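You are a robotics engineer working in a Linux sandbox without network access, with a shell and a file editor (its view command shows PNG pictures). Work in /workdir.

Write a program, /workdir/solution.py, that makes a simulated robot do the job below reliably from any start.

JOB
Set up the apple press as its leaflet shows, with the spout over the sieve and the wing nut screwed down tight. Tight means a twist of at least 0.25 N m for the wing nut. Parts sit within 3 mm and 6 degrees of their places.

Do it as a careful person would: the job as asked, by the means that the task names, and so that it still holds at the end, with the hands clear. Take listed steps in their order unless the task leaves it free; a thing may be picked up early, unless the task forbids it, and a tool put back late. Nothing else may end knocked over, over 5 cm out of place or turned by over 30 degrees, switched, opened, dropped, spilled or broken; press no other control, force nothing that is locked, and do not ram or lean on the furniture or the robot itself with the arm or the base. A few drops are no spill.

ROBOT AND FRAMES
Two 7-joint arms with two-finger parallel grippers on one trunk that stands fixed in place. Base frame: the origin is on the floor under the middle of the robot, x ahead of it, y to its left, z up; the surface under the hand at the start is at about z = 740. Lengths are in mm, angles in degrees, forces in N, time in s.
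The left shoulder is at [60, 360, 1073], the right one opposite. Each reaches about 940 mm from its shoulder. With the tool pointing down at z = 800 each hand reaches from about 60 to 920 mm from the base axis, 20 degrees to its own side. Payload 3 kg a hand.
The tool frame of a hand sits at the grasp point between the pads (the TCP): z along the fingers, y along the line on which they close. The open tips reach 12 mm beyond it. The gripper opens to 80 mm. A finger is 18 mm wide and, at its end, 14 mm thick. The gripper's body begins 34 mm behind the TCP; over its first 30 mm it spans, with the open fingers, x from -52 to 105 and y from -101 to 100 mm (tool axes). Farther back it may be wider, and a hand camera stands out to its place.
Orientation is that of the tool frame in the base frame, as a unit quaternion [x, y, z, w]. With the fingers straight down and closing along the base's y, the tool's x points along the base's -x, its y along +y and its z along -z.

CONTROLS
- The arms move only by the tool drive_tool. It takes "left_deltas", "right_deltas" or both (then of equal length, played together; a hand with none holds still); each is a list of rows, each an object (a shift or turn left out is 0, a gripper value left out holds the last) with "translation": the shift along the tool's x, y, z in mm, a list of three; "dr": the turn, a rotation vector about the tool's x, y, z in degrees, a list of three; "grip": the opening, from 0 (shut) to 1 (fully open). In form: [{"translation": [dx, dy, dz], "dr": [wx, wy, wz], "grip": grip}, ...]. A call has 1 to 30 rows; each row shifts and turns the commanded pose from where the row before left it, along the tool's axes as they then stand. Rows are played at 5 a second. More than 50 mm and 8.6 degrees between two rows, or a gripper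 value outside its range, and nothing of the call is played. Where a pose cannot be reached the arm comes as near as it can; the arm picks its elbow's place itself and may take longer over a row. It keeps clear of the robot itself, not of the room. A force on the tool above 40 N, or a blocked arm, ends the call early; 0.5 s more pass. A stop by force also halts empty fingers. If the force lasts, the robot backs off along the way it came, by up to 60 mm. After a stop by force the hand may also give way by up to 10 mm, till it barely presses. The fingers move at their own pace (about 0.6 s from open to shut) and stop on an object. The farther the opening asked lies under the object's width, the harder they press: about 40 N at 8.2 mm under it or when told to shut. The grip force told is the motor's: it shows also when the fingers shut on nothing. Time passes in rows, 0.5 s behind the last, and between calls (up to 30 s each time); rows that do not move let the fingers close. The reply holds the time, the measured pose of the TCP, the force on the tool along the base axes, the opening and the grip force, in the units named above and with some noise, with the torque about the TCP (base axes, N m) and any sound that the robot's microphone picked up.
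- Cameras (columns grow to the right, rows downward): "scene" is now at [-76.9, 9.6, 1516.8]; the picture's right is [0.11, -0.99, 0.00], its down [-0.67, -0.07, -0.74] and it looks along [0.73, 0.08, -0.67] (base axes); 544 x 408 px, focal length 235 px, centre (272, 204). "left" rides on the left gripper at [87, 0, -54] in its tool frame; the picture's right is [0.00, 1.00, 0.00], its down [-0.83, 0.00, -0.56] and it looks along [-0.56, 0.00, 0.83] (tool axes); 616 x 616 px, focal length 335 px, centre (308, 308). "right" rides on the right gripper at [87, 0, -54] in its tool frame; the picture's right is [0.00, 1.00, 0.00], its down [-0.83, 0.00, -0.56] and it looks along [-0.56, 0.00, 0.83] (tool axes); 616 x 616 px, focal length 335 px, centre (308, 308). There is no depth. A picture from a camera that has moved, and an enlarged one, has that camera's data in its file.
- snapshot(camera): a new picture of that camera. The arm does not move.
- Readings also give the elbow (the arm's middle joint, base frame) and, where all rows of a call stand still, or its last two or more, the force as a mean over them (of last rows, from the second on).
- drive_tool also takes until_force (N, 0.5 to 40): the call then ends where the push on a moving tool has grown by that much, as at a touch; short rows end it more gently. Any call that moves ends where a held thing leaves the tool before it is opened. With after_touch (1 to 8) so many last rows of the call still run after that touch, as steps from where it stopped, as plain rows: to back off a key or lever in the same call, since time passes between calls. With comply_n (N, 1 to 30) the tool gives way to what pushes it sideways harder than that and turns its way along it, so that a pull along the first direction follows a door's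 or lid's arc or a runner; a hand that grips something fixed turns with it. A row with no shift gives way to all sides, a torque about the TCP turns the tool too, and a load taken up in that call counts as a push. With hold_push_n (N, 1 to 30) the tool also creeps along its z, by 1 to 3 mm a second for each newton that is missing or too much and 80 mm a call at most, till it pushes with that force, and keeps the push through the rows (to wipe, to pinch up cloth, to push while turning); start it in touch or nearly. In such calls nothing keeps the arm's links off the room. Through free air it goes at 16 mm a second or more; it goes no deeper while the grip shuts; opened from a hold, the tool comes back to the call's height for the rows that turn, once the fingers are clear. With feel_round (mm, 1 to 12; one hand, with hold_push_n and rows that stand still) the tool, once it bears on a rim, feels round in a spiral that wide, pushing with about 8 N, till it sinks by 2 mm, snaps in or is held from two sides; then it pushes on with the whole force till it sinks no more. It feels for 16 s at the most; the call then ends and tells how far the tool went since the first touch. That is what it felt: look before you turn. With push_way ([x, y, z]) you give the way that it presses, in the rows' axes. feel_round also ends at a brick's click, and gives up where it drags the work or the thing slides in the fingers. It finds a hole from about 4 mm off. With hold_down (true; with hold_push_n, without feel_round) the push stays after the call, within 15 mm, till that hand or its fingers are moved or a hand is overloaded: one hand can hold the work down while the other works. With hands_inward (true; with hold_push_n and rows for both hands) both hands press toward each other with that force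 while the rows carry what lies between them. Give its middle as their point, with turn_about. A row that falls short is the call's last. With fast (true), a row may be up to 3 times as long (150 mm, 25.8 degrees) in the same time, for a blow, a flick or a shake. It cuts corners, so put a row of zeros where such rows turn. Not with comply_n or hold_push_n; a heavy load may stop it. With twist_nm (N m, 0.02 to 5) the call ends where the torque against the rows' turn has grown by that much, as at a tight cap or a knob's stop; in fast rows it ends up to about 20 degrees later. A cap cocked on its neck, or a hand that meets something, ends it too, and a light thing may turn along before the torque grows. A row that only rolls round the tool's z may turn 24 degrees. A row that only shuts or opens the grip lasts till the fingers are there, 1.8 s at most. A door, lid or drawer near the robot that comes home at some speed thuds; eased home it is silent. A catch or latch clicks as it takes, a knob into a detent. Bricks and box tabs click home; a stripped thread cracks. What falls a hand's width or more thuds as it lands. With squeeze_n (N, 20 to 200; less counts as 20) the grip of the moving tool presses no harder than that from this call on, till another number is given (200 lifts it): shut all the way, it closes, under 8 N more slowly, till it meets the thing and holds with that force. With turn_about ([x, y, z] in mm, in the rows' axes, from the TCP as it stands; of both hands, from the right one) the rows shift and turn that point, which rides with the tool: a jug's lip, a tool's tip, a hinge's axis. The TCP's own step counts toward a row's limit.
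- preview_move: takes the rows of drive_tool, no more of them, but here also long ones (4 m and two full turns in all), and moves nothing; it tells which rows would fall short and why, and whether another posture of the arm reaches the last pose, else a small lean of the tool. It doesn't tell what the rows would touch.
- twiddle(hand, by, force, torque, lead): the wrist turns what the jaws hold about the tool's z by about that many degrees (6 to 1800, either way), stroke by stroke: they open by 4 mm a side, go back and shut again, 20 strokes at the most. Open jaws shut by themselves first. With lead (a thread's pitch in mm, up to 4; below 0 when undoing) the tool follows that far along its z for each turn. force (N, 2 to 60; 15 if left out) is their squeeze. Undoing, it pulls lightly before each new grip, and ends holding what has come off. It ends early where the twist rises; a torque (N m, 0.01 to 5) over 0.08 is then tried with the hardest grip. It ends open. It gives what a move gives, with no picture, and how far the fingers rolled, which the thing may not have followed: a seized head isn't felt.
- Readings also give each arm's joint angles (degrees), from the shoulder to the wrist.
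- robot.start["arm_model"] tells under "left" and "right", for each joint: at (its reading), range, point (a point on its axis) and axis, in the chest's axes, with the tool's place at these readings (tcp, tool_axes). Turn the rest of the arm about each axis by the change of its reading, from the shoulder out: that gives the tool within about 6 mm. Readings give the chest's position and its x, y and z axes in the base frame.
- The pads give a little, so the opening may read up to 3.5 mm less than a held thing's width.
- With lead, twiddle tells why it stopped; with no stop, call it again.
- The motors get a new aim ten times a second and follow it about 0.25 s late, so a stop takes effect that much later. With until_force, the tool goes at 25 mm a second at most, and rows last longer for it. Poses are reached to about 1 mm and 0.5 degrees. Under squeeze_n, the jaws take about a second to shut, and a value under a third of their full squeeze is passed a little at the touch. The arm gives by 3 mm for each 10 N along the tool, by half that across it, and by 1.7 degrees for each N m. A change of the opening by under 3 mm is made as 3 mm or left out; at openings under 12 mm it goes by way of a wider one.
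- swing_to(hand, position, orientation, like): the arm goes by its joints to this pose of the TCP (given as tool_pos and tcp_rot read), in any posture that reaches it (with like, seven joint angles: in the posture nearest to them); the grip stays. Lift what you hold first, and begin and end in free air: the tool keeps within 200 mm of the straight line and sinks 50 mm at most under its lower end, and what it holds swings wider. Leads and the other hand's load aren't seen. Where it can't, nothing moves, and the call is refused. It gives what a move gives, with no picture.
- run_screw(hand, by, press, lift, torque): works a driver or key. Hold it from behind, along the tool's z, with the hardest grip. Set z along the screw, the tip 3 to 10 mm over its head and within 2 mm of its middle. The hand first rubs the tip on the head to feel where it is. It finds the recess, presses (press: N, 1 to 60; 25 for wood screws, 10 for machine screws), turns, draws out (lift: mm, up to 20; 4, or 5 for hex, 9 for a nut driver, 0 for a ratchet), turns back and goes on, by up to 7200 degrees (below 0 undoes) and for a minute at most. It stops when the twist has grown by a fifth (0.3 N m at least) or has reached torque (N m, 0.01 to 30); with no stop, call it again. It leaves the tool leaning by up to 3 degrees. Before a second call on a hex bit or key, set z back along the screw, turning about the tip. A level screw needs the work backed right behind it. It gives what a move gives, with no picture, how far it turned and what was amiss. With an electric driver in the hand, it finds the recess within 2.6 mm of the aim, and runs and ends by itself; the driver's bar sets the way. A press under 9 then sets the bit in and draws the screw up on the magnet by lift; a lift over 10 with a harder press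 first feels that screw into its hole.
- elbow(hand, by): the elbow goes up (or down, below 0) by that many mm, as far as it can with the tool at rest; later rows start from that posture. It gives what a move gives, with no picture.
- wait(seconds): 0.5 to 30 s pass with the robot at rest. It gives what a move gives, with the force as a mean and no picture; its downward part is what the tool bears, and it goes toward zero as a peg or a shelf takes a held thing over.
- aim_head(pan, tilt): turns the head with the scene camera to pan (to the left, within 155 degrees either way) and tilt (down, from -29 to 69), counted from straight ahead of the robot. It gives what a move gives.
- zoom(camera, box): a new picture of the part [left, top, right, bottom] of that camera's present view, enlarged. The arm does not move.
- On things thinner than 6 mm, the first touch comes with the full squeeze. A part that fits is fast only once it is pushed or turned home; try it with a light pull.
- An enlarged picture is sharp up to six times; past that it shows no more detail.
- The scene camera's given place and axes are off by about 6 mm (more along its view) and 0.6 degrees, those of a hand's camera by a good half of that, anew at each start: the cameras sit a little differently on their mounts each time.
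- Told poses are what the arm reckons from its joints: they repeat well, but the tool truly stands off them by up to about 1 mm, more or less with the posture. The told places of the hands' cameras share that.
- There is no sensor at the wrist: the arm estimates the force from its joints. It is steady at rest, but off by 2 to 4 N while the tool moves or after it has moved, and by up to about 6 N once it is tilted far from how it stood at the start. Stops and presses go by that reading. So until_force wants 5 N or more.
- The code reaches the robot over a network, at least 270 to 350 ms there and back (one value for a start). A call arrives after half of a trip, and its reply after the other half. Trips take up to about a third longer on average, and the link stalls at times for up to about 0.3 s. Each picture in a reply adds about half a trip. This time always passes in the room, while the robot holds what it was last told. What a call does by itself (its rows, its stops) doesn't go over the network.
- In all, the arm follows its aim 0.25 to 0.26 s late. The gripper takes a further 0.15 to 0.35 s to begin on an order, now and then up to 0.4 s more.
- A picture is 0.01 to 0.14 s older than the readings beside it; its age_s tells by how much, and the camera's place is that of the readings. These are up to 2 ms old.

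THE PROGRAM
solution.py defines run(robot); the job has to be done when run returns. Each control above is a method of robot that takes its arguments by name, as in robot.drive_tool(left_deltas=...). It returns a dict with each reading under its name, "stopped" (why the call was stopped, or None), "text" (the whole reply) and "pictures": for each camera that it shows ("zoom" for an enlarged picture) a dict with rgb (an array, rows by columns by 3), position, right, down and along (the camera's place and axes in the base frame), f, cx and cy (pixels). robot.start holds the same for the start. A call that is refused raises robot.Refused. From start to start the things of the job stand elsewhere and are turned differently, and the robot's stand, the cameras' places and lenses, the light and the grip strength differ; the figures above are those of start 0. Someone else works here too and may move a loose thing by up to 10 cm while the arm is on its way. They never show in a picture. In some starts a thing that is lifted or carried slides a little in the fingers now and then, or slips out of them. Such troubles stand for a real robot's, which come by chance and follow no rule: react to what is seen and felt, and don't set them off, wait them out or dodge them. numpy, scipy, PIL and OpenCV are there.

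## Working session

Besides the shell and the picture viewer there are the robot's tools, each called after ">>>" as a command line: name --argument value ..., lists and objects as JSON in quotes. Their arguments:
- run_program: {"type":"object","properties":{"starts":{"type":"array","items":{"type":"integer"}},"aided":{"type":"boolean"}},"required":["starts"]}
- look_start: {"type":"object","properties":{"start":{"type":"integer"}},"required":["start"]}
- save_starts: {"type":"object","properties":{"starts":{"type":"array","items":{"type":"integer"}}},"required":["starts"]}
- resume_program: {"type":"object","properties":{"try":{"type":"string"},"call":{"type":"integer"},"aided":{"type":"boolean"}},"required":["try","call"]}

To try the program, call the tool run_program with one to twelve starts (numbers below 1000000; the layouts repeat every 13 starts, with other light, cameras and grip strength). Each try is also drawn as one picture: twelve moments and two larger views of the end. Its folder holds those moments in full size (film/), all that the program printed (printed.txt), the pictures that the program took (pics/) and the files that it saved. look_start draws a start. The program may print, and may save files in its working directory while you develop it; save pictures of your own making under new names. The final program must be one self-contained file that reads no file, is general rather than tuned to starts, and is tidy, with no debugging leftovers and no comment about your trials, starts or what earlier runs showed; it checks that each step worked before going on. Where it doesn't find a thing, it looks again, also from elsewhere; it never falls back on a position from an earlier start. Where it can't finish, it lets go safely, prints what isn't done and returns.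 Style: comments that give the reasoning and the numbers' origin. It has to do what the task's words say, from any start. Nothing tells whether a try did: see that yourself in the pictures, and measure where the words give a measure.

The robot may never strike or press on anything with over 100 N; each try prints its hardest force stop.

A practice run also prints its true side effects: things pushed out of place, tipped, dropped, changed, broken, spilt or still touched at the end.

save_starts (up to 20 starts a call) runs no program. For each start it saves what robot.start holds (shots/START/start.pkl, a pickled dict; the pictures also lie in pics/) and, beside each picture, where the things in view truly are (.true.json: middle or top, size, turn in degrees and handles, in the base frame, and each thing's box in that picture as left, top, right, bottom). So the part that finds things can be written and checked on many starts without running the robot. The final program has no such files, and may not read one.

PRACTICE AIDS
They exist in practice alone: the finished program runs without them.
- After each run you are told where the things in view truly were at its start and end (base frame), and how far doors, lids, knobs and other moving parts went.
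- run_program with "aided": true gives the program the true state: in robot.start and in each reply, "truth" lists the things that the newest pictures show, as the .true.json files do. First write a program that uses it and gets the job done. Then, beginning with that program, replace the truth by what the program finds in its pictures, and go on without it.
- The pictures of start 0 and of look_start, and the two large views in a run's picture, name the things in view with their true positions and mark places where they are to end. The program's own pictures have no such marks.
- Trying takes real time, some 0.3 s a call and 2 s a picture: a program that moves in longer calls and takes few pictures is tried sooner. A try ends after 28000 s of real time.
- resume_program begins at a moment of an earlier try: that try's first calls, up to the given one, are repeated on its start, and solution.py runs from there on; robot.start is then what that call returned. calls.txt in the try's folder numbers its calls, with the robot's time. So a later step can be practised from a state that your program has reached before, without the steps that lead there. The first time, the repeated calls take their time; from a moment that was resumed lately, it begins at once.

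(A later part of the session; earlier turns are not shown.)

```bash
cd /workdir && cat src/g_job.py
```

```text
# ======================================================================================
# The job, in three layers: moving and looking, planning, and handling.
# ======================================================================================
def aim(target, bearing, elevation, distance, flipped=False):
    """The tool's pose at which its camera looks at the target along this bearing, and down by this elevation.
    With the fingers straight down, the camera looks down by 55.8 degrees."""
    if flipped:
        T = turn((bearing + 180) * EZ) @ turn((180 - elevation - 55.8) * EY) @ DOWN
    else:
        T = turn(bearing * EZ) @ turn((elevation - 55.8) * EY) @ DOWN
    camera = T @ CAMERA
    return shift(*(np.array(target) - camera[:3, 2] * distance - camera[:3, 3])) @ T


def table_views(arm):
    """Two looks at the arm's half of the table from the robot's side, and two from straight above its far part."""
    s = arm.sign
    return [aim((700, s * 420, TABLE_Z), 0, 75, 450), aim((700, s * 120, TABLE_Z), -s * 15, 75, 450),
            aim((800, s * 100, TABLE_Z), s * 20, 90, 450, True), aim((830, s * 400, TABLE_Z), s * 20, 90, 450, True)]


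Shot = namedtuple("Shot", "picture tool opening")
Move = namedtuple("Move", "cost arm thing grasp source goal")  # source, goal: the part's pose before and after
NUT_SEAT = 247.2  # the plate's top above the table
TOUCH = 7.0  # N; the force reading wanders by up to 4
SEEN = 0.45  # a thing is there if this share of its edges is found


class Scene:
    """What is known of the table, and the moves that keep it known."""

    def __init__(self, robot):
        self.link = Link(robot)
        self.arms = [Arm(self.link, side) for side in ("left", "right")]
        self.things, self.built = [], []  # built: the parts in their places, in the order of the steps
        self.stand = self.top = None
        self.clutter = np.zeros((1, 3))

    def press(self):
        """The parts of the finished press."""
        return [Thing(step.kind, self.stand.pose @ step.place) for step in STEPS]

    def room(self, without=None, finished=False):
        """What is in the way; if asked, with the finished press."""
        things = self.things + (self.press() if finished else [])
        return Room(np.vstack([self.clutter] + [t.points for t in things if t is not without and t.pose is not None]), self.top)

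    def known(self):
        return [(t.kind.shape, t.pose) for t in self.things if t.pose is not None]

    def near(self, pose, without=None):
        """The things that may hide something at this pose."""
        return [(t.kind.shape, t.pose) for t in self.things
                if t is not without and t.pose is not None and norm(t.pose[:2, 3] - pose[:2, 3]) < 250]

    def loose(self):
        return [t for t in self.things if t is not self.stand and t not in self.built]

    def travel(self, arm, goal, opening=None):
        for other in self.arms:
            if other is not arm and norm(difference(other.home, other.pose)) > 10:
                self.follow_route(other, other.home)
        self.follow_route(arm, goal, opening)

    def follow_route(self, arm, goal, opening=None):
        load = apply(arm.grip, arm.held.kind.shape.skin[::4]) if arm.held else None
        way = find_route(arm, arm.pose, arm.reading("joint angles")[6], goal, max(opening or 0, arm.opening),
                         self.room(arm.held), load)
        if way is None:
            raise Trouble(f"the {arm.side} hand has no free way")
        stopped = arm.drive(way, 25 if arm.held else 45, opening=opening, rest=1)  # gently with a load
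        if stopped:
            raise Trouble(f"the {arm.side} hand was stopped on its way: {stopped}")
        if norm(difference(goal, arm.pose)) > 12:
            raise Trouble(f"the {arm.side} hand fell short")
        if goal is arm.home and not arm.held and arm.drift > 15:
            arm.regain_posture()
        elif goal[2, 3] > TABLE_Z + TIP_Z:
            arm.raise_elbow()

    def shoot(self, arm, points=None):
        """A picture by the hand's camera, enlarged to these points if there are any."""
        if points is None:
            picture = self.link.call("snapshot", camera=arm.side)["pictures"][arm.side]
        else:
            lens = self.link.robot.start["pictures"][arm.side]
            local = apply(inv(arm.pose @ arm.mount), points)
            pixels = local[:, :2] / local[:, 2:] * lens["f"] + (lens["cx"], lens["cy"])
            size = len(lens["rgb"])
            side = int(np.clip(np.ptp(pixels, axis=0).max() + 40, size / 4, size))
            left, top = np.clip((pixels.min(0) + pixels.max(0) - side) / 2, 0, size - side).astype(int).tolist()
            picture = self.link.call("zoom", camera=arm.side, box=[left, top, left + side, top + side])["pictures"]["zoom"]
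        camera = pose_of([picture["right"], picture["down"], picture["along"]], picture["position"])
        return Shot(picture, camera @ inv(CAMERA), arm.opening)

    @staticmethod
    def view_of(arm, shot):
        return hand_view(shot.picture, shift(*arm.offset) @ shot.tool, arm.mount, shot.opening)

    def look(self, arm):
        return self.view_of(arm, self.shoot(arm))

    def visit(self, arm, poses, points=None):
        """Yields a shot from each of these poses that the hand can get to."""
        for pose in poses:
            try:
                self.travel(arm, pose)
            except Trouble:
                continue
            if points is not None:
                self.link.call("wait", seconds=0.5)  # an enlarged picture would show the arm still settling
            yield self.shoot(arm, points)

    def survey(self):
        """Finds the stand, calibrates both hand cameras on it, and finds the parts and what else is in the way."""
        for arm in self.arms:
            arm.drive([raised(arm.pose, arm.home[2, 3] - arm.pose[2, 3]), arm.home])
        shots = []
        for aside in (0, -70):
            for arm in self.arms:
                shots += [(arm, shot) for shot in self.visit(arm, shift(aside, aside * arm.sign) @ table_views(arm))]
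            views = [self.view_of(*shot) for shot in shots]
            found = detect(STAND, views, table_map(views), [], 1, together=1, rise=5)
            if found:
                break
        else:
            raise Trouble("the stand was not found")
        self.stand = Thing(STAND, flat_pose(*found[0][:2, 3], TABLE_Z, yaw_of(found[0])))
        self.things = [self.stand] + [Thing(kind) for kind in PARTS for _ in range(kind.count)]
        for arm in self.arms[::-1]:
            self.calibrate(arm, [shot for taker, shot in shots if taker is arm])
        views = [self.view_of(*shot) for shot in shots]
        self.top = table_map(views)
        for kind in PARTS:
            poses = detect(kind, views, self.within_reach(), self.known(), kind.count)
            for thing, pose in zip([t for t in self.things if t.kind is kind], poses):
                thing.pose = pose
        for thing in self.things:
            if thing.pose is None:
                self.search(thing)
        self.clutter = clutter(views, self.top, self.known())

    def calibrate(self, arm, wide_shots):
        """Looks at the stand from four sides.  A camera that is off its told place would see it move."""
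        middle = apply(self.stand.pose, (-30, 0, 60))
        poses = [aim(middle, arm.sign * bearing, elevation, distance)
                 for bearing, elevation, distance in ((40, 70, 360), (-20, 56, 380), (-90, 60, 380), (-140, 80, 360))]
        shots, offsets = list(wide_shots), []
        for shot in self.visit(arm, poses, self.stand.points):
            shots.append(shot)
            offsets.append(arm.pose[:3, 3] - shot.tool[:3, 3])
        arm.offset = np.mean(offsets or [arm.offset], 0)
        arm.mount, arm.stand, share = calibrate([(self.view_of(arm, shot), shift(*arm.offset) @ shot.tool)
                                                 for shot in shots], self.stand.pose)
        if share < 0.5:
            raise Trouble(f"the {arm.side} camera could not be calibrated")
        self.stand.pose = arm.stand

    def within_reach(self):
        """The cells of the table on which a part may lie: the arms reach 940."""
        far = np.min([norm(grid(*AREA) - arm.shoulder[:2]) for arm in self.arms], 0)
        return self.top & (far < 960).reshape(self.top.shape)

    def look_around(self, spot, points=None):
        """The nearer arm, and up to four of its views of a spot from different sides, enlarged to the points if any."""
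        target = np.r_[spot[:2], TABLE_Z + (120 if norm(spot[:2] - self.stand.pose[:2, 3]) < 120 else 30)]
        arm = min(self.arms, key=lambda a: norm(a.shoulder - target))
        bearing = heading(target - arm.shoulder)
        sides = [(-65, 62), (0, 62), (65, 62), (0, 90), (35, 50), (-35, 50), (0, 45)]
        poses = [aim(target, bearing + aside, elevation, 370, elevation == 90) for aside, elevation in sides]
        return arm, [self.view_of(arm, shot) for shot in itertools.islice(self.visit(arm, poses, points), 4)]

    def find_at(self, kind, spot, views, last_seen):
        """Looks for a part in views of a spot: as it was last seen, resting nearby, in its place, then lying anyhow.
        Returns its pose, or None."""
        known, nearby = self.known(), self.top & (norm(grid(*AREA) - spot[:2]) < 200).reshape(self.top.shape)
        guesses = ([] if last_seen is None else [last_seen]) + detect(kind, views, nearby, known, 1)
        guesses += [t.pose for t in self.press()[len(self.built):][:1] if t.kind is kind and norm((t.middle - spot)[:2]) < 150]
        found = [(None, 0.0)] + [settle(kind, T, views, known) for T in guesses]
        # A right pose is borne out by 0.7 or more, a wrong one seldom by 0.55.
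        for tilts, enough in (((0, 22.5), 0.7), (np.arange(45, 181, 22.5), 0.6)):
            if max(merit for _, merit in found) < enough:
                found.append(find_fallen(kind, views, spot, known, tilts))
        pose, merit = max(found, key=lambda entry: entry[1])
        return pose if merit > SEEN else None

    def confirm(self, thing, pose):
        """Checks a find in enlarged views, which also tell a thing from its like turned over: by the edges found, less
        those missed.  Returns the arm that saw it, or None."""
        kind, known = thing.kind, self.known()
        arm, views = self.look_around(apply(pose, kind.shape.middle), 1.4 * Thing(kind, pose).points - 0.4 * apply(pose, kind.shape.middle))
        found = [settle(kind, T, views, known) for T in spun(kind, pose, [0 * EX, 180 * pose[:3, 0], 180 * pose[:3, 1]]) if views]
        found = [(edge_count(kind.shape, T, views) * (merit - SEEN), T) for T, merit in found if merit > SEEN]
        thing.pose = max(found, key=lambda entry: entry[0], default=(0, None))[1]
        return arm if found else None

    def search(self, thing):
        """Looks for a part where it was last seen, then wherever its colour shows.  Returns the arm that saw it."""
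        spots, tried = [] if thing.pose is None else [thing.middle], []
        last_seen, thing.pose = thing.pose, None  # it is no longer in the way there
        for wide in (False, True):
            if wide:
                views = [self.view_of(arm, shot) for arm in self.arms for shot in self.visit(arm, table_views(arm))]
                spots = [apply(T, thing.kind.shape.middle) for T in
                         likely_places(thing.kind, views, self.within_reach(), self.known(), 3)] + [self.stand.middle]
            for spot in spots:
                if all(norm((spot - other)[:2]) > 60 for other in tried):
                    tried.append(spot)
                    views = self.look_around(spot)[1]
                    pose = self.find_at(thing.kind, spot, views, None if wide else last_seen) if len(views) > 1 else None
                    arm = pose is not None and self.confirm(thing, pose)
                    if arm:
                        return arm
        raise Trouble(f"a {thing.kind.name} was not found")


class Planner(Scene):
    """Chooses hands, grasps and moves.  A cost of 1 is about that of a strained posture or a narrow gap."""

    def __init__(self, robot):
        super().__init__(robot)
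        self.mishaps = Counter()  # by arm and grasp

    @contextmanager
    def supposing(self, things):
        """Lets plans be made as if only these things were there."""
        real, self.things = self.things, things
        try:
            yield
        finally:
            self.things = real

    def over_stand(self, thing):
        """Whether a loose part lies where the press is built."""
        local = apply(inv(self.stand.pose), thing.points)
        return ((local[:, 2] > 17) & ((norm(local[:, :2]) < 85) | (norm(local[:, :2] - (RING_X, 0)) < 45))).any()

    def lift_for(self, thing):
        """How far a part has to go straight up: over the spindle's tip, if it lies on the press."""
        if norm((thing.middle - self.stand.pose[:3, 3])[:2]) > 70:
            return LOOK_HEIGHT
        return max(LOOK_HEIGHT, TABLE_Z + TIP_Z + 25 - thing.points[:, 2].min())

    def rate(self, arm, thing, grasps, poses, lift, room):
        """Moves that have the hand on a thing at the best of these poses, one for each grasp."""
        return [Move(cost + 0.4 * self.mishaps[arm, id(grasp)] ** 2, arm, thing, grasp, T, T)
                for grasp, cost, T in zip(grasps, *rate_grasps(arm, grasps, poses, lift, room))]

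    def departures(self, arm, thing, table=GRASPS):
        return self.rate(arm, thing, table[thing.kind.name], turns_of(thing.kind, thing.pose), self.lift_for(thing), self.room())

    def arrivals(self, arm, thing, step, grasps):
        pose = raised(arm.stand @ step.place, step.drop)
        return self.rate(arm, thing, grasps, turns_of(thing.kind, pose), step.over - step.drop, self.room(thing))

    @staticmethod
    def joined(starts, ends):
        """The moves from each start to the end with the same grasp."""
        return [a._replace(cost=a.cost + b.cost + a.grasp.cost, goal=b.goal) for a, b in zip(starts, ends)]

    @staticmethod
    def cheapest(moves):
        return min((m for m in moves if m and np.isfinite(m.cost)), key=lambda m: m.cost, default=None)

    @staticmethod
    def best_few(moves, number=5):
        return sorted((m for m in moves if np.isfinite(m.cost)), key=lambda m: m.cost + m.grasp.cost)[:number]

    def free_spots(self, thing, arms, elsewhere):
        """Places on the table with room for a thing, the handiest for these arms first."""
        radius = norm((thing.kind.shape.skin - thing.kind.shape.middle)[:, :2]).max()
        cells, room = grid(*AREA), self.room(None if elsewhere else thing, finished=True)
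        air, inside = cKDTree(room.points[:, :2]).query(cells)[0] - radius, room.inside_edge(cells) - radius
        # A hand works best about 600 from its shoulder, with air around the thing, and away from the table's edge.
< truncated lines 275-511 >
...    pose, share = fit(shape, tool @ arm.grip, [view], spread, others, tool)
        if share < 0.8:
            angles, slides = grid(span(21, 3), span(4.5 * sag, 1.5)), grid(span(12, 1.5), [0], span(12, 1.5))
            poses = [nudged(tool, np.r_[0, 0, 0, turned * tool[:3, 1] + sagged * unit(np.cross(tool[:3, 1], EZ))]) @ arm.grip
                     for turned, sagged in angles]
            slid = scan(shape, poses, slides @ tool[:3, :3].T, [view], 1.0, others,
                        0.002 * norm(angles)[:, None] + 0.004 * norm(slides))
            slid, better = fit(shape, slid, [view], (1, 0.3, 1, max(sag, 0.3), 2, max(sag, 0.3)), others, tool)
            better *= min(1.0, edge_count(shape, slid, [view], others) / max(edge_count(shape, pose, [view], others), 1) + 0.2)
            if better > share + 0.15:
                pose, share = slid, better
        if share > SEEN:
            arm.grip, arm.held.pose = inv(tool) @ pose, pose
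        return share > SEEN

    def put(self, arm, goal, step):
        """Brings the held thing to the goal, down to where the hand can let it go."""
        thing, name = arm.held, step.kind.name
        passing = 5.0 if step.kind in (BAG, BOARD) else 0.0  # half rounds keep their notches further off the spindle's tip

        def tool_at(height, aside=0.0):
            return raised(goal @ shift(y=aside), height) @ inv(arm.grip)

        def check_grip():
            if not self.measure_grip(arm):
                raise Trouble(f"a {name} is not seen in the fingers")
            held_as, end = arm.grasp._replace(pose=inv(arm.grip)), raised(goal, step.drop)
            if norm(difference(held_as.pose, arm.grasp.pose)) > 5 and not self.cheapest(
                    self.rate(arm, thing, [held_as], [end], step.over - step.drop, self.room(thing))):
                raise Trouble(f"a {name} has slid too far in the fingers")

        self.travel(arm, tool_at(step.over, passing))
        check_grip()
        if arm.drive([tool_at(step.over, passing), tool_at(step.entry, passing), tool_at(step.entry)], until_force=TOUCH):
            raise Trouble(f"a {name} met something on its way down")
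        for miss in np.vstack([(0, 0), arc(1.0, count=4), arc(2.0, 22, 382, 8)]):
            check_grip()
            arm.drive([shift(*miss) @ tool_at(step.entry)], rest=1)
            before, height = np.inf, step.entry
            while height < before - 20:  # what was stopped after a good way has only rubbed
                arm.drive([shift(*miss) @ tool_at(step.drop or -2.5)], until_force=TOUCH)
                before, height = height, (arm.pose @ arm.grip - goal)[2, 3]
                if height < step.drop + 1.5:
                    return
            arm.drive([raised(arm.pose, step.entry - height)], speed=10, rest=1)
        raise Trouble(f"a {name} would not go in")

    @staticmethod
    def let_go(arm, pose, lift, back=0.0):
        """Opens the fingers, and leaves the thing at this pose: along the fingers, then upward."""
        arm.held.pose, arm.held, back = pose, None, back or arm.grasp.back
        arm.drive([], opening=min(max(opening_for(arm.grasp), arm.opening + 6), FULL_OPENING), rest=2)
        if arm.drive([backed(arm.pose, back, height) for height in (0, lift)], until_force=TOUCH):
            raise Trouble("the fingers caught on something")

    def lay_down(self, arm, pose):
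        """Sets the held thing on the table, with the hand as planned: one that has slid settles as it is let go."""
        thing, tool = arm.held, pose @ arm.grasp.pose
        self.travel(arm, raised(tool, 45))
        self.measure_grip(arm)
        planned, held = (apply(T, thing.kind.shape.skin)[:, 2].min() for T in (pose, tool @ arm.grip))
        arm.drive([raised(tool, planned - held - 2.5)], until_force=TOUCH)
        self.let_go(arm, arm.pose @ arm.grip, LOOK_HEIGHT)
        self.see_resting(arm, thing, pose, 10)

    def drag(self, move):
        arm, thing = move.arm, move.thing
        if not arm.drive([raised(self.approach(move), -14)], until_force=TOUCH):
            raise Trouble(f"the fingers did not meet a {thing.kind.name}")
        arm.drive([move.goal @ inv(thing.pose) @ arm.pose], 8, 3, hold_push_n=6, push_way=(-arm.pose[2, :3]).tolist())
        thing.pose = move.goal
        arm.drive([raised(arm.pose, self.lift_for(thing))], speed=20, rest=1)
        self.see_resting(arm, thing, thing.pose, 25)

    def see_resting(self, arm, thing, pose, within):
        """Finds a thing that was just left on the table at about this pose."""
        thing.pose, share = locate(thing.kind, pose, [self.look(arm)], within, 2 * within, self.near(pose, thing))
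        if share < 0.6 or lean_of(thing.kind, pose) > 5:
            self.search(thing)

    @staticmethod
    def misfit(arm, pose, step):
        """How far a part is from its place, as a share of the 3 mm and 6 degrees that the task allows."""
        miss, middle = inv(arm.stand @ step.place) @ pose, step.kind.shape.middle
        turned = wrap(yaw_of(miss), step.kind.period) if step.kind not in (BEAKER, SIEVE, CAGE, PLATE, NUT) else 0
        return max(norm(apply(miss, middle) - middle) / 3, abs(turned) / 6, tilt_of(miss) / 6)

    def in_place(self, arm, pose, step):
        """A little is left for the error of measuring.  A bag that has sunk into the cage is trued up afterwards."""
        return pose is not None and self.misfit(arm, pose, step) < (2.5 if step.drop else 0.87)

    def measured(self, thing, views):
        """The pose of a part on the press, or None if it isn't seen.
        A block that has slid lengthwise still fits on its long edges, so the best fit round about is tried, too."""
        others = self.near(thing.pose, thing)
        expected, best = (fit(thing.kind.shape, T, views, (2, 2, 0.7, 1, 1, 3), others)
                          for T in (thing.pose, locate(thing.kind, thing.pose, views, 14, 12, others)[0]))
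        pose, share = best if best[1] > expected[1] + 0.05 else expected
        return pose if share > SEEN else None

    def accept(self, arm, thing, pose):
        """Counts the next step as done if the part, seen at this pose, is in its place."""
        step = STEPS[len(self.built)]
        if thing.kind is not step.kind or not self.in_place(arm, pose, step):
            return False
        self.built.append(thing)
        self.mishaps.clear()
        for hand in self.arms:
            hand.margin = ARM_MARGIN
        self.checks = 4 if thing.kind is BAG else 0
        return True

    def true_up(self):
        """Landing in the light pan may kick the first bag outward, and no finger fits beside it.  So the cage is taken
        by its empty side, slid against the bag by all its play, and brought back to the middle."""
        (cage, bag), (cage_step, bag_step) = self.built[-2:], STEPS[len(self.built) - 2:][:2]
        arm, views = self.look_around(cage.middle, cage.points)
        misfit = 0.0
        for thing, step in ((cage, cage_step), (bag, bag_step)):
            pose = self.measured(thing, views)
            if pose is not None:
                thing.pose, misfit = pose, max(misfit, self.misfit(arm, pose, step))
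        self.checks = self.checks - 1 if misfit > 0.62 else 0
        move = self.checks and self.cheapest(m for hand in self.arms for m in self.departures(hand, cage))
        if not move:
            self.checks = 0
            if misfit > 0.95:
                self.built.pop()  # it has to come out again
            return
        miss = (bag.middle - apply(arm.stand @ bag_step.place, BAG.shape.middle)) * (1, 1, 0)
        self.move, arm = move, move.arm
        self.close_on(move)
        centred = shift(*(arm.stand - cage.pose)[:2, 3]) @ cage.pose
        for goal in (shift(*-3.2 * unit(miss)) @ centred, centred):  # the cage has 2.8 of play, and the arm gives a little
            arm.drive([goal @ inv(arm.grip)], speed=2, rest=2)
        self.let_go(arm, centred, self.lift_for(cage))

    def advance(self):
        """Does the next move."""
        self.move = None
        for arm in self.arms:
            if arm.drift > 60:
                self.travel(arm, arm.home)
        if self.checks and [t.kind for t in self.built[-2:]] == [CAGE, BAG]:
            self.true_up()
            return
        if len(self.built) == len(STEPS):
            self.screw()
            return
        step = STEPS[len(self.built)]
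        move, final = self.plan(step)
        self.move, arm, thing = move, move.arm, move.thing
        if not move.grasp.width:
            self.drag(move)
        elif not final:
            self.take(move)
            self.lay_down(arm, move.goal)
        else:
            self.take(move)
            goal = raised(move.goal, -step.drop)
            self.put(arm, goal, step)
            if step.kind is NUT:  # it is held from the side, with one finger under its wing
                self.let_go(arm, goal, 0, BACK_OFF)
            else:
                self.let_go(arm, goal, step.over - step.drop)
            if not self.accept(arm, thing, self.measured(thing, [self.look(arm)])):
                raise Trouble(f"a {step.kind.name} does not seem to be in its place")

    def recover(self):
        """After a trouble: empties the hands, and looks again at the part that was handled and at the press."""
        for arm in self.arms:
            thing = arm.held
            if thing and not arm.holding:
                thing.pose, arm.held = arm.pose @ arm.grip, None
            elif thing:
                move = self.plan_landing(Move(0.0, arm, thing, arm.grasp, arm.pose @ inv(arm.grasp.pose), None))
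                self.lay_down(arm, move.goal if move else self.move.source)
        for thing in self.loose():
            if thing.pose is None or self.move and thing is self.move.thing:
                self.accept(self.search(thing), thing, thing.pose)
        self.inspect()

    def inspect(self):
        """Looks whether the parts that lie open on the press are still in their places.  One that is found
        elsewhere counts as loose again, and so do those of the later steps."""
        if not self.built:
            return
        arm, views = self.look_around(self.stand.pose[:3, 3], np.vstack([t.points for t in self.built] + [self.stand.points]))
        for k, (thing, step) in enumerate(zip(self.built, STEPS)):
            place = thing.pose
            shown, whole = (edge_count(thing.kind.shape, place, views, hiding) for hiding in (self.near(place, thing), ()))
            if shown > 0.5 * whole and not self.in_place(arm, self.measured(thing, views), step):
                try:
                    if not self.in_place(self.search(thing), thing.pose, step):
                        del self.built[k:]
                        return
                except Trouble:
                    print(f"A {thing.kind.name} can't be made out on the press, but is nowhere else.")
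                thing.pose = place

    def screw(self):
        """Runs the nut down with the half-open fingers as a spanner on its wings."""
        nut = self.built[-1]
        seat = self.stand.pose[2, 3] + NUT_SEAT

        def tool_at(arm, yaw, height):
            return flat_pose(*arm.stand[:2, 3], nut.pose[2, 3] + height, yaw) @ DOWN

        options = [(arm.chain.postures(tool_at(arm, yaw, 62)[None])[1][0], arm, yaw)
                   for arm in self.arms for yaw in yaw_of(nut.pose) + np.array([0, 180])]
        _, arm, yaw = min(options, key=lambda option: option[0])
        self.travel(arm, tool_at(arm, yaw, 62), 42)
        for _ in range(20):  # 10 mm at a pitch of 1.75 make twelve half turns
            if arm.free_roll[1] > 180:
                arm.roll(-180)
            expected = tool_at(arm, yaw_of(arm.pose @ DOWN), 0) @ DOWN
            pose, share = locate(NUT, expected, [self.look(arm)], 0, 90, self.near(expected, nut), rise=1.5)
            if share < SEEN:
                raise Trouble("the nut is not seen on the spindle")
            nut.pose = pose
            yaw = yaw_of(expected) + wrap(yaw_of(nut.pose) - yaw_of(expected), 180)
            if abs(yaw - yaw_of(expected)) > 15:
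                arm.drive([tool_at(arm, yaw, 62)])
            if arm.drive([tool_at(arm, yaw_of(arm.pose @ DOWN), 26)], until_force=TOUCH):
                raise Trouble("the fingers met the nut's wings")
            near_seat = nut.pose[2, 3] < seat + 2
            tight = arm.roll(arm.free_roll[0], 8 if near_seat else 24, twist_nm=0.42) and self.feels_tight(arm)
            arm.roll(-45)  # back to the middle between the wings
            arm.drive([raised(arm.pose, 36)])
            if tight:
                if nut.pose[2, 3] > seat + 4:
                    raise Trouble("the nut binds above its seat")
                self.tight = True
                return
        raise Trouble("the nut does not get tight")

    @staticmethod
    def feels_tight(arm):
        """Turns on by small steps until the twist is plain at rest.  Its reading wanders by 0.2 N m."""
        for _ in range(8):
            arm.roll(2, rest=1)
            if arm.reading("ft_torque")[2] > 0.55:
                return True
        return False

    def assemble(self):
        """Moves on until the nut is tight.  Gives up when the same trouble comes a fifth time at one step."""
        troubles, shaken = Counter(), False
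        for _ in range(6 * len(STEPS)):
            try:
                if shaken:
                    self.recover()
                shaken = False
                self.advance()
            except Trouble as trouble:
                shaken = True
                troubles[len(self.built), str(trouble)] += 1
                if max(troubles.values()) == 5:
                    raise
                print(f"Looking again: {trouble}.")
                if self.move:
                    self.mishaps[self.move.arm, id(self.move.grasp)] += 1
            if self.tight:
                return
        raise Trouble("too many moves were needed")

    def withdraw(self):
        """Leaves the hands empty and clear.  What is still held is lowered until it rests, and let go there."""
        for arm in sorted(self.arms, key=lambda a: not a.held):
            try:
                if arm.held and arm.holding:
                    arm.drive([raised(arm.pose, TABLE_Z - arm.pose[2, 3])], until_force=TOUCH)
                    self.let_go(arm, arm.pose @ arm.grip, LOOK_HEIGHT)
                arm.held = None
                self.follow_route(arm, arm.home)
            except Trouble as trouble:
                print(f"While withdrawing: {trouble}.")


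def run(robot):
    job = Job(robot)
    try:
        job.survey()
        job.assemble()
        print("The press is set up and the nut is tight.")
    except Trouble as trouble:
        undone = [f"placing a {step.kind.name}" for step in STEPS[len(job.built):]] + ["tightening the nut"]
        print(f"Giving up: {trouble}. Not done: {', '.join(undone)}.")
    job.withdraw()
```

```bash
cd /workdir && sed -n 270,515p src/g_job.py
```

```text
        """Places on the table with room for a thing, the handiest for these arms first."""
        radius = norm((thing.kind.shape.skin - thing.kind.shape.middle)[:, :2]).max()
        cells, room = grid(*AREA), self.room(None if elsewhere else thing, finished=True)
        air, inside = cKDTree(room.points[:, :2]).query(cells)[0] - radius, room.inside_edge(cells) - radius
        # A hand works best about 600 from its shoulder, with air around the thing, and away from the table's edge.
        cost = sum(np.abs(norm(cells - arm.shoulder[:2]) - 600) for arm in arms)
        cost += 3 * np.maximum(0, 70 - air) + 3 * np.maximum(0, 90 - inside)
        cost[(air < 14) | (inside < 15)] = np.inf
        spots = []
        while len(spots) < 4 and np.isfinite(cost.min()):
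            spots.append(cells[cost.argmin()])
            cost[norm(cells - spots[-1]) < 90] = np.inf
        return spots

    @staticmethod
    def landings(kind, attitude, spots):
        """The poses in which a thing, held in this attitude and turned about the vertical, touches the table at the spots."""
        down = shift(*-apply(attitude, kind.shape.middle)[:2], -apply(attitude, kind.shape.skin)[:, 2].min()) @ attitude
        return [flat_pose(*spot, TABLE_Z, yaw) @ down for spot in spots for yaw in range(0, 360, 30)]

    def plan_detour(self, starts, ends):
        """The cheapest move to a spot on the table from which the part can be brought to one of the ends."""
        moves = []
        for first, second in itertools.product(self.arms, self.arms):
            before, after = (self.best_few([m for m in some if m.arm is arm]) for some, arm in ((starts, first), (ends, second)))
            if not before or not after:
                continue
            thing = before[0].thing
            before, room = [m for m in before if m.thing is thing], self.room(thing)
            least = sum(m[0].cost + m[0].grasp.cost for m in (before, after))
            for pose in self.landings(thing.kind, thing.kind.rest, self.free_spots(thing, (first, second), False)):
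                if moves and self.cheapest(moves).cost < least + 1.0:
                    break
                there = self.cheapest(self.joined(before, self.rate(first, thing, [m.grasp for m in before], [pose], LOOK_HEIGHT, room)))
                on = there and self.cheapest(self.joined(
                    self.rate(second, thing, [m.grasp for m in after], turns_of(thing.kind, pose), LOOK_HEIGHT, room), after))
                if on:
                    moves.append(there._replace(cost=there.cost + on.cost))
        return self.cheapest(moves)

    def plan_landing(self, start):
        """The move on from this start to a free spot.  What the hand can't turn upright it sets down tilted,
        so that it tips the rest of the way, or at least comes to lie better for the next try."""
        arm, thing, kind = start.arm, start.thing, start.thing.kind
        spots, room, now = self.free_spots(thing, [arm], True), self.room(thing), slant(kind, start.source)
        attitudes = [kind.rest, start.source]
        if now > FALLEN:
            closing = unit((start.source @ start.grasp.pose)[:3, 1] * (1, 1, 0))
            attitudes += [turn(angle * closing) @ start.source for angle in span(130, 10)]
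            attitudes += [turn((x, y, 0)) @ kind.rest for tilt in range(10, 51, 8) for x, y in arc(tilt)]
        for fall in (0, 30)[:1 + (kind is PLATE)] if spots else ():  # let go from higher up, the hand can lean further
            options = []
            for attitude in attitudes:
                tool = raised(self.landings(kind, attitude, spots[:1])[0], fall) @ start.grasp.pose
                if over_table(tool, hand_boxes(opening_for(start.grasp))).min() > 1:
                    final = toppled(kind, attitude)
                    if slant(kind, final) < max(now - FALLEN, FALLEN):
                        options.append((slant(kind, final) / 5 + tilt_of(final @ inv(attitude)) / 10 + fall / 10, attitude))
            for cost, attitude in sorted(options, key=lambda option: option[0])[:10]:
                poses = raised(self.landings(kind, attitude, spots), fall)
                move = self.cheapest(self.joined([start], self.rate(arm, thing, [start.grasp], poses, LOOK_HEIGHT, room)))
                if move:
                    return move._replace(cost=move.cost + cost)
        return None

    def plan_drag(self, thing):
        """The cheapest straight drag after which a hand can take the thing."""
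        moves, room, finished = [], self.room(thing), self.room(thing, finished=True)
        points, grasps = thing.points[::5], GRASPS[thing.kind.name]
        on_table = points[:, 2].min() < TABLE_Z + 4 and not thing.fallen
        for arm in self.arms if PRESSES[thing.kind.name] and on_table else ():
            starts = self.best_few(self.departures(arm, thing, PRESSES))
            for length, angle in itertools.product((50, 100, 150), span(75, 25)) if starts else ():
                pull = apply(turn(angle * EZ), unit((arm.shoulder - thing.middle) * (1, 1, 0)) * length)
                air = np.array([room.tree.query(points + pull * part)[0].min() for part in np.linspace(0, 1, 11)])
                if (air < np.minimum(8, air[0] + np.linspace(0, 0.2 * length, 11))).any():  # from a neighbour it must draw away
                    continue
                move = next((m for m in starts if all(
                    self.cheapest(self.rate(arm, thing, [m.grasp], [shift(*pull * part) @ m.source], LOOK_HEIGHT, room))
                    for part in (0.33, 0.67, 1))), None)
                if move:
                    goal = shift(*pull) @ move.source
                    after = min(m.cost + m.grasp.cost for m in self.rate(arm, thing, grasps, turns_of(thing.kind, goal), LOOK_HEIGHT, finished))
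                    moves.append(move._replace(cost=move.cost + min(after, 20) + length / 100, goal=goal))
        return self.cheapest(moves)

    def plan_tipping(self, thing):
        """A board that lies aslant on its batten offers no hold.  A short drag on its top edge tips it the other way."""
        points = thing.points
        top = points[points[:, 2] > points[:, 2].max() - 2].mean(0)
        presses = [Grasp(inv(thing.pose) @ flat_pose(*top + 15 * EZ, yaw) @ DOWN, 0, 0, 0) for yaw in range(0, 360, 30)]
        move = self.cheapest(m for arm in self.arms for m in self.rate(arm, thing, presses, [thing.pose], LOOK_HEIGHT, self.room()))
        pull = 22 * unit((top - points.mean(0)) * (1, 1, 0))  # past its balance, which is 13 away
        return move and move._replace(goal=shift(*pull) @ move.source)

    def handiest_starts(self, thing):
        table = GRASPS if lean_of(thing.kind, thing.pose) < 10 else ALL_GRASPS
        return [m for arm in self.arms for m in self.best_few(self.departures(arm, thing, table), 16)]

    def plan_turning(self, start):
        """The move on from this start that leaves a fallen thing lying as it does, but so that it can be righted."""
        arm, thing, room = start.arm, start.thing, self.room(start.thing)
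        ends = [self.rate(arm, thing, [start.grasp], [pose], LOOK_HEIGHT, room)[0]
                for pose in self.landings(thing.kind, start.source, self.free_spots(thing, [arm], False)[:1])]
        for move in self.best_few(self.joined([start] * len(ends), ends), 12):
            moved = Thing(thing.kind, move.goal)
            with self.supposing([moved if t is thing else t for t in self.things]):
                if any(map(self.plan_landing, self.handiest_starts(moved))):
                    return move
        return None

    def plan_aside(self, thing):
        """The cheapest move of a thing to somewhere handier, by any means."""
        starts = self.handiest_starts(thing)
        move = self.cheapest(map(self.plan_landing, starts))
        if not move and starts and thing.fallen:
            move = self.plan_turning(self.cheapest(starts))
        if not move and thing.kind is BOARD and 110 < tilt_of(thing.pose) < 165:
            move = self.plan_tipping(thing)
        return move or self.plan_drag(thing)

    def plan_clearing(self, thing):
        """A move that takes a neighbour out of the way to a thing."""
        for other in sorted(self.loose(), key=lambda t: norm(t.middle - thing.middle))[1:5]:
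            with self.supposing([t for t in self.things if t is not other]):
                helps = self.plan_aside(thing)
            move = helps and self.plan_aside(other)
            if move:
                return move
        return None

    def plan_fetch(self):
        """An early move of a part that the hands could hardly get at past the press when its turn has come."""
        for thing in self.loose():
            last = max(k for k, step in enumerate(STEPS) if step.kind is thing.kind)
            with self.supposing([self.stand, thing] + self.press()[:last]):
                later = min(m.cost + m.grasp.cost for arm in self.arms for m in self.departures(arm, thing))
                stuck = np.isinf(later) and not self.plan_drag(thing)
            move = self.plan_aside(thing) if later > 4 else None
            if move and (stuck or move.cost < later - 1):
                return move
            move = stuck and self.plan_clearing(thing)
            if move:
                return move
        return None

    def plan_step(self, step):
        """The next move toward this step, and whether it ends in the step's place."""
        things = [t for t in self.loose() if t.kind is step.kind]
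        strays = sorted(filter(self.over_stand, self.loose()), key=lambda t: -t.points[:, 2].max())
        if len(strays) > 1 or strays and strays[0] not in things:
            return self.plan_aside(strays[0]), False
        fetch = not strays and step.kind is PAN and self.plan_fetch()
        if fetch:
            return fetch, False
        things, starts, ends, direct = strays or things, [], [], []
        # A nut that has landed on its hub is already the way up that the spindle wants.
        table = ALL_GRASPS if step.kind is NUT and tilt_of(things[0].pose) < FALLEN else GRASPS
        ready = [t for t in things if table is ALL_GRASPS or not t.fallen]
        for arm in self.arms:
            arrivals = self.arrivals(arm, things[0], step, table[step.kind.name])
            ends += arrivals
            for thing in ready:
                departures = self.departures(arm, thing, table)
                starts += departures
                direct += self.joined(departures, arrivals)
        move = self.cheapest(direct)
        detour = self.plan_detour(starts, ends) if not move or move.cost > 4 else None
        if move and not (detour and detour.cost + 1 < move.cost):
            return move, True
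        return detour or self.cheapest(map(self.plan_aside, things)) or self.cheapest(map(self.plan_clearing, things)), False

    def plan(self, step):
        """Like plan_step, but with free ways to the part and on to its goal."""
        for _ in range(12):
            move, final = self.plan_step(step)
            if not move:
                break
            arm, thing, grasp = move.arm, move.thing, move.grasp
            start, opening = move.source @ grasp.pose, opening_for(grasp)
            end = raised(move.goal @ grasp.pose, step.over - step.drop if final else 45)
            load, q7 = apply(inv(grasp.pose), thing.kind.shape.skin[::4]), arm.chain.postures(start[None])[0][0, 6]
            if (find_route(arm, arm.pose, arm.reading("joint angles")[6], backed(start, grasp.back, self.lift_for(thing)),
                           max(opening, arm.opening), self.room())
                    and (not grasp.width or find_route(arm, raised(start, 30), q7, end, opening, self.room(thing), load))):
                return move, final
            self.mishaps[arm, id(grasp)] += 8
        if self.built and self.built[-1].kind is CAGE and any(map(self.over_stand, self.loose())):
            self.built.pop()  # what has sunk into the cage can be reached once the cage is off
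        for arm in self.arms:
            arm.margin = 0.0  # the next plan may be tighter
        raise Trouble(f"no hand can get at a {step.kind.name}")


class Job(Planner):
    def __init__(self, robot):
        super().__init__(robot)
        self.move, self.tight = None, False
        self.checks = 0  # how often the bag that went in last may still be looked at and trued up

    def approach(self, move):
        """Looks at the thing from above its grasp, and goes on to 4 mm short of the grasp, which it returns."""
        arm, thing, grasp = move.arm, move.thing, move.grasp
        height = self.lift_for(thing)
        self.travel(arm, backed(move.source @ grasp.pose, grasp.back, height), opening_for(grasp))
        pose, share = locate(thing.kind, move.source, [self.look(arm)], 6, 6, self.near(move.source, thing))
        if share < SEEN:
            raise Trouble(f"a {thing.kind.name} was not where it had been")
        thing.pose, tool = pose, pose @ grasp.pose
        last = [backed(tool, grasp.back), backed(tool, 4)] if grasp.back else [raised(tool, 4)]
        if arm.drive([backed(tool, grasp.back, height - 20), *last], until_force=TOUCH):
            raise Trouble(f"the fingers met something on their way to a {thing.kind.name}")
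        return tool

    def close_on(self, move):
        arm, thing, grasp = move.arm, move.thing, move.grasp
        arm.drive([self.approach(move)], until_force=TOUCH)
        arm.drive([], opening=0, rest=1)
        arm.held, arm.grasp, arm.grip = thing, grasp, inv(arm.pose) @ thing.pose
        if arm.opening > grasp.width + 4 or not self.measure_grip(arm, True):
            self.let_go(arm, thing.pose, self.lift_for(thing))
            raise Trouble(f"the fingers did not close on a {thing.kind.name} as they should")

    def take(self, move):
        arm, thing = move.arm, move.thing
        self.close_on(move)
        if arm.drive([raised(arm.pose, self.lift_for(thing) if self.over_stand(thing) else 30)], until_force=2 * TOUCH):
            raise Trouble(f"a {thing.kind.name} is stuck")

    def measure_grip(self, arm, closed_now=False):
        """Finds how the thing sits in the fingers, and tells whether it is seen there.  One picture says little
        about its distance, so the pose that was measured on the table counts until the picture plainly differs."""
        if not arm.holding:
            return False
        shape, shot = arm.held.kind.shape, self.shoot(arm)
        view, tool = self.view_of(arm, shot), shift(*arm.offset) @ shot.tool
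        others = self.near(tool, arm.held)
        # Closing centres a thing and squares it to the pads; after that it can only slide and turn between them,
        # and sag if it is held by a thin wall.
        sag = 1.0 if arm.grasp.width < 10 else 0.1
        spread = (0.12, 0.7, 0.12, 0.5, 0.2, 0.7) if closed_now else (0.12, 0.1, 0.12, sag, 0.3, sag)
        pose, share = fit(shape, tool @ arm.grip, [view], spread, others, tool)
        if share < 0.8:
            angles, slides = grid(span(21, 3), span(4.5 * sag, 1.5)), grid(span(12, 1.5), [0], span(12, 1.5))
            poses = [nudged(tool, np.r_[0, 0, 0, turned * tool[:3, 1] + sagged * unit(np.cross(tool[:3, 1], EZ))]) @ arm.grip
                     for turned, sagged in angles]
```

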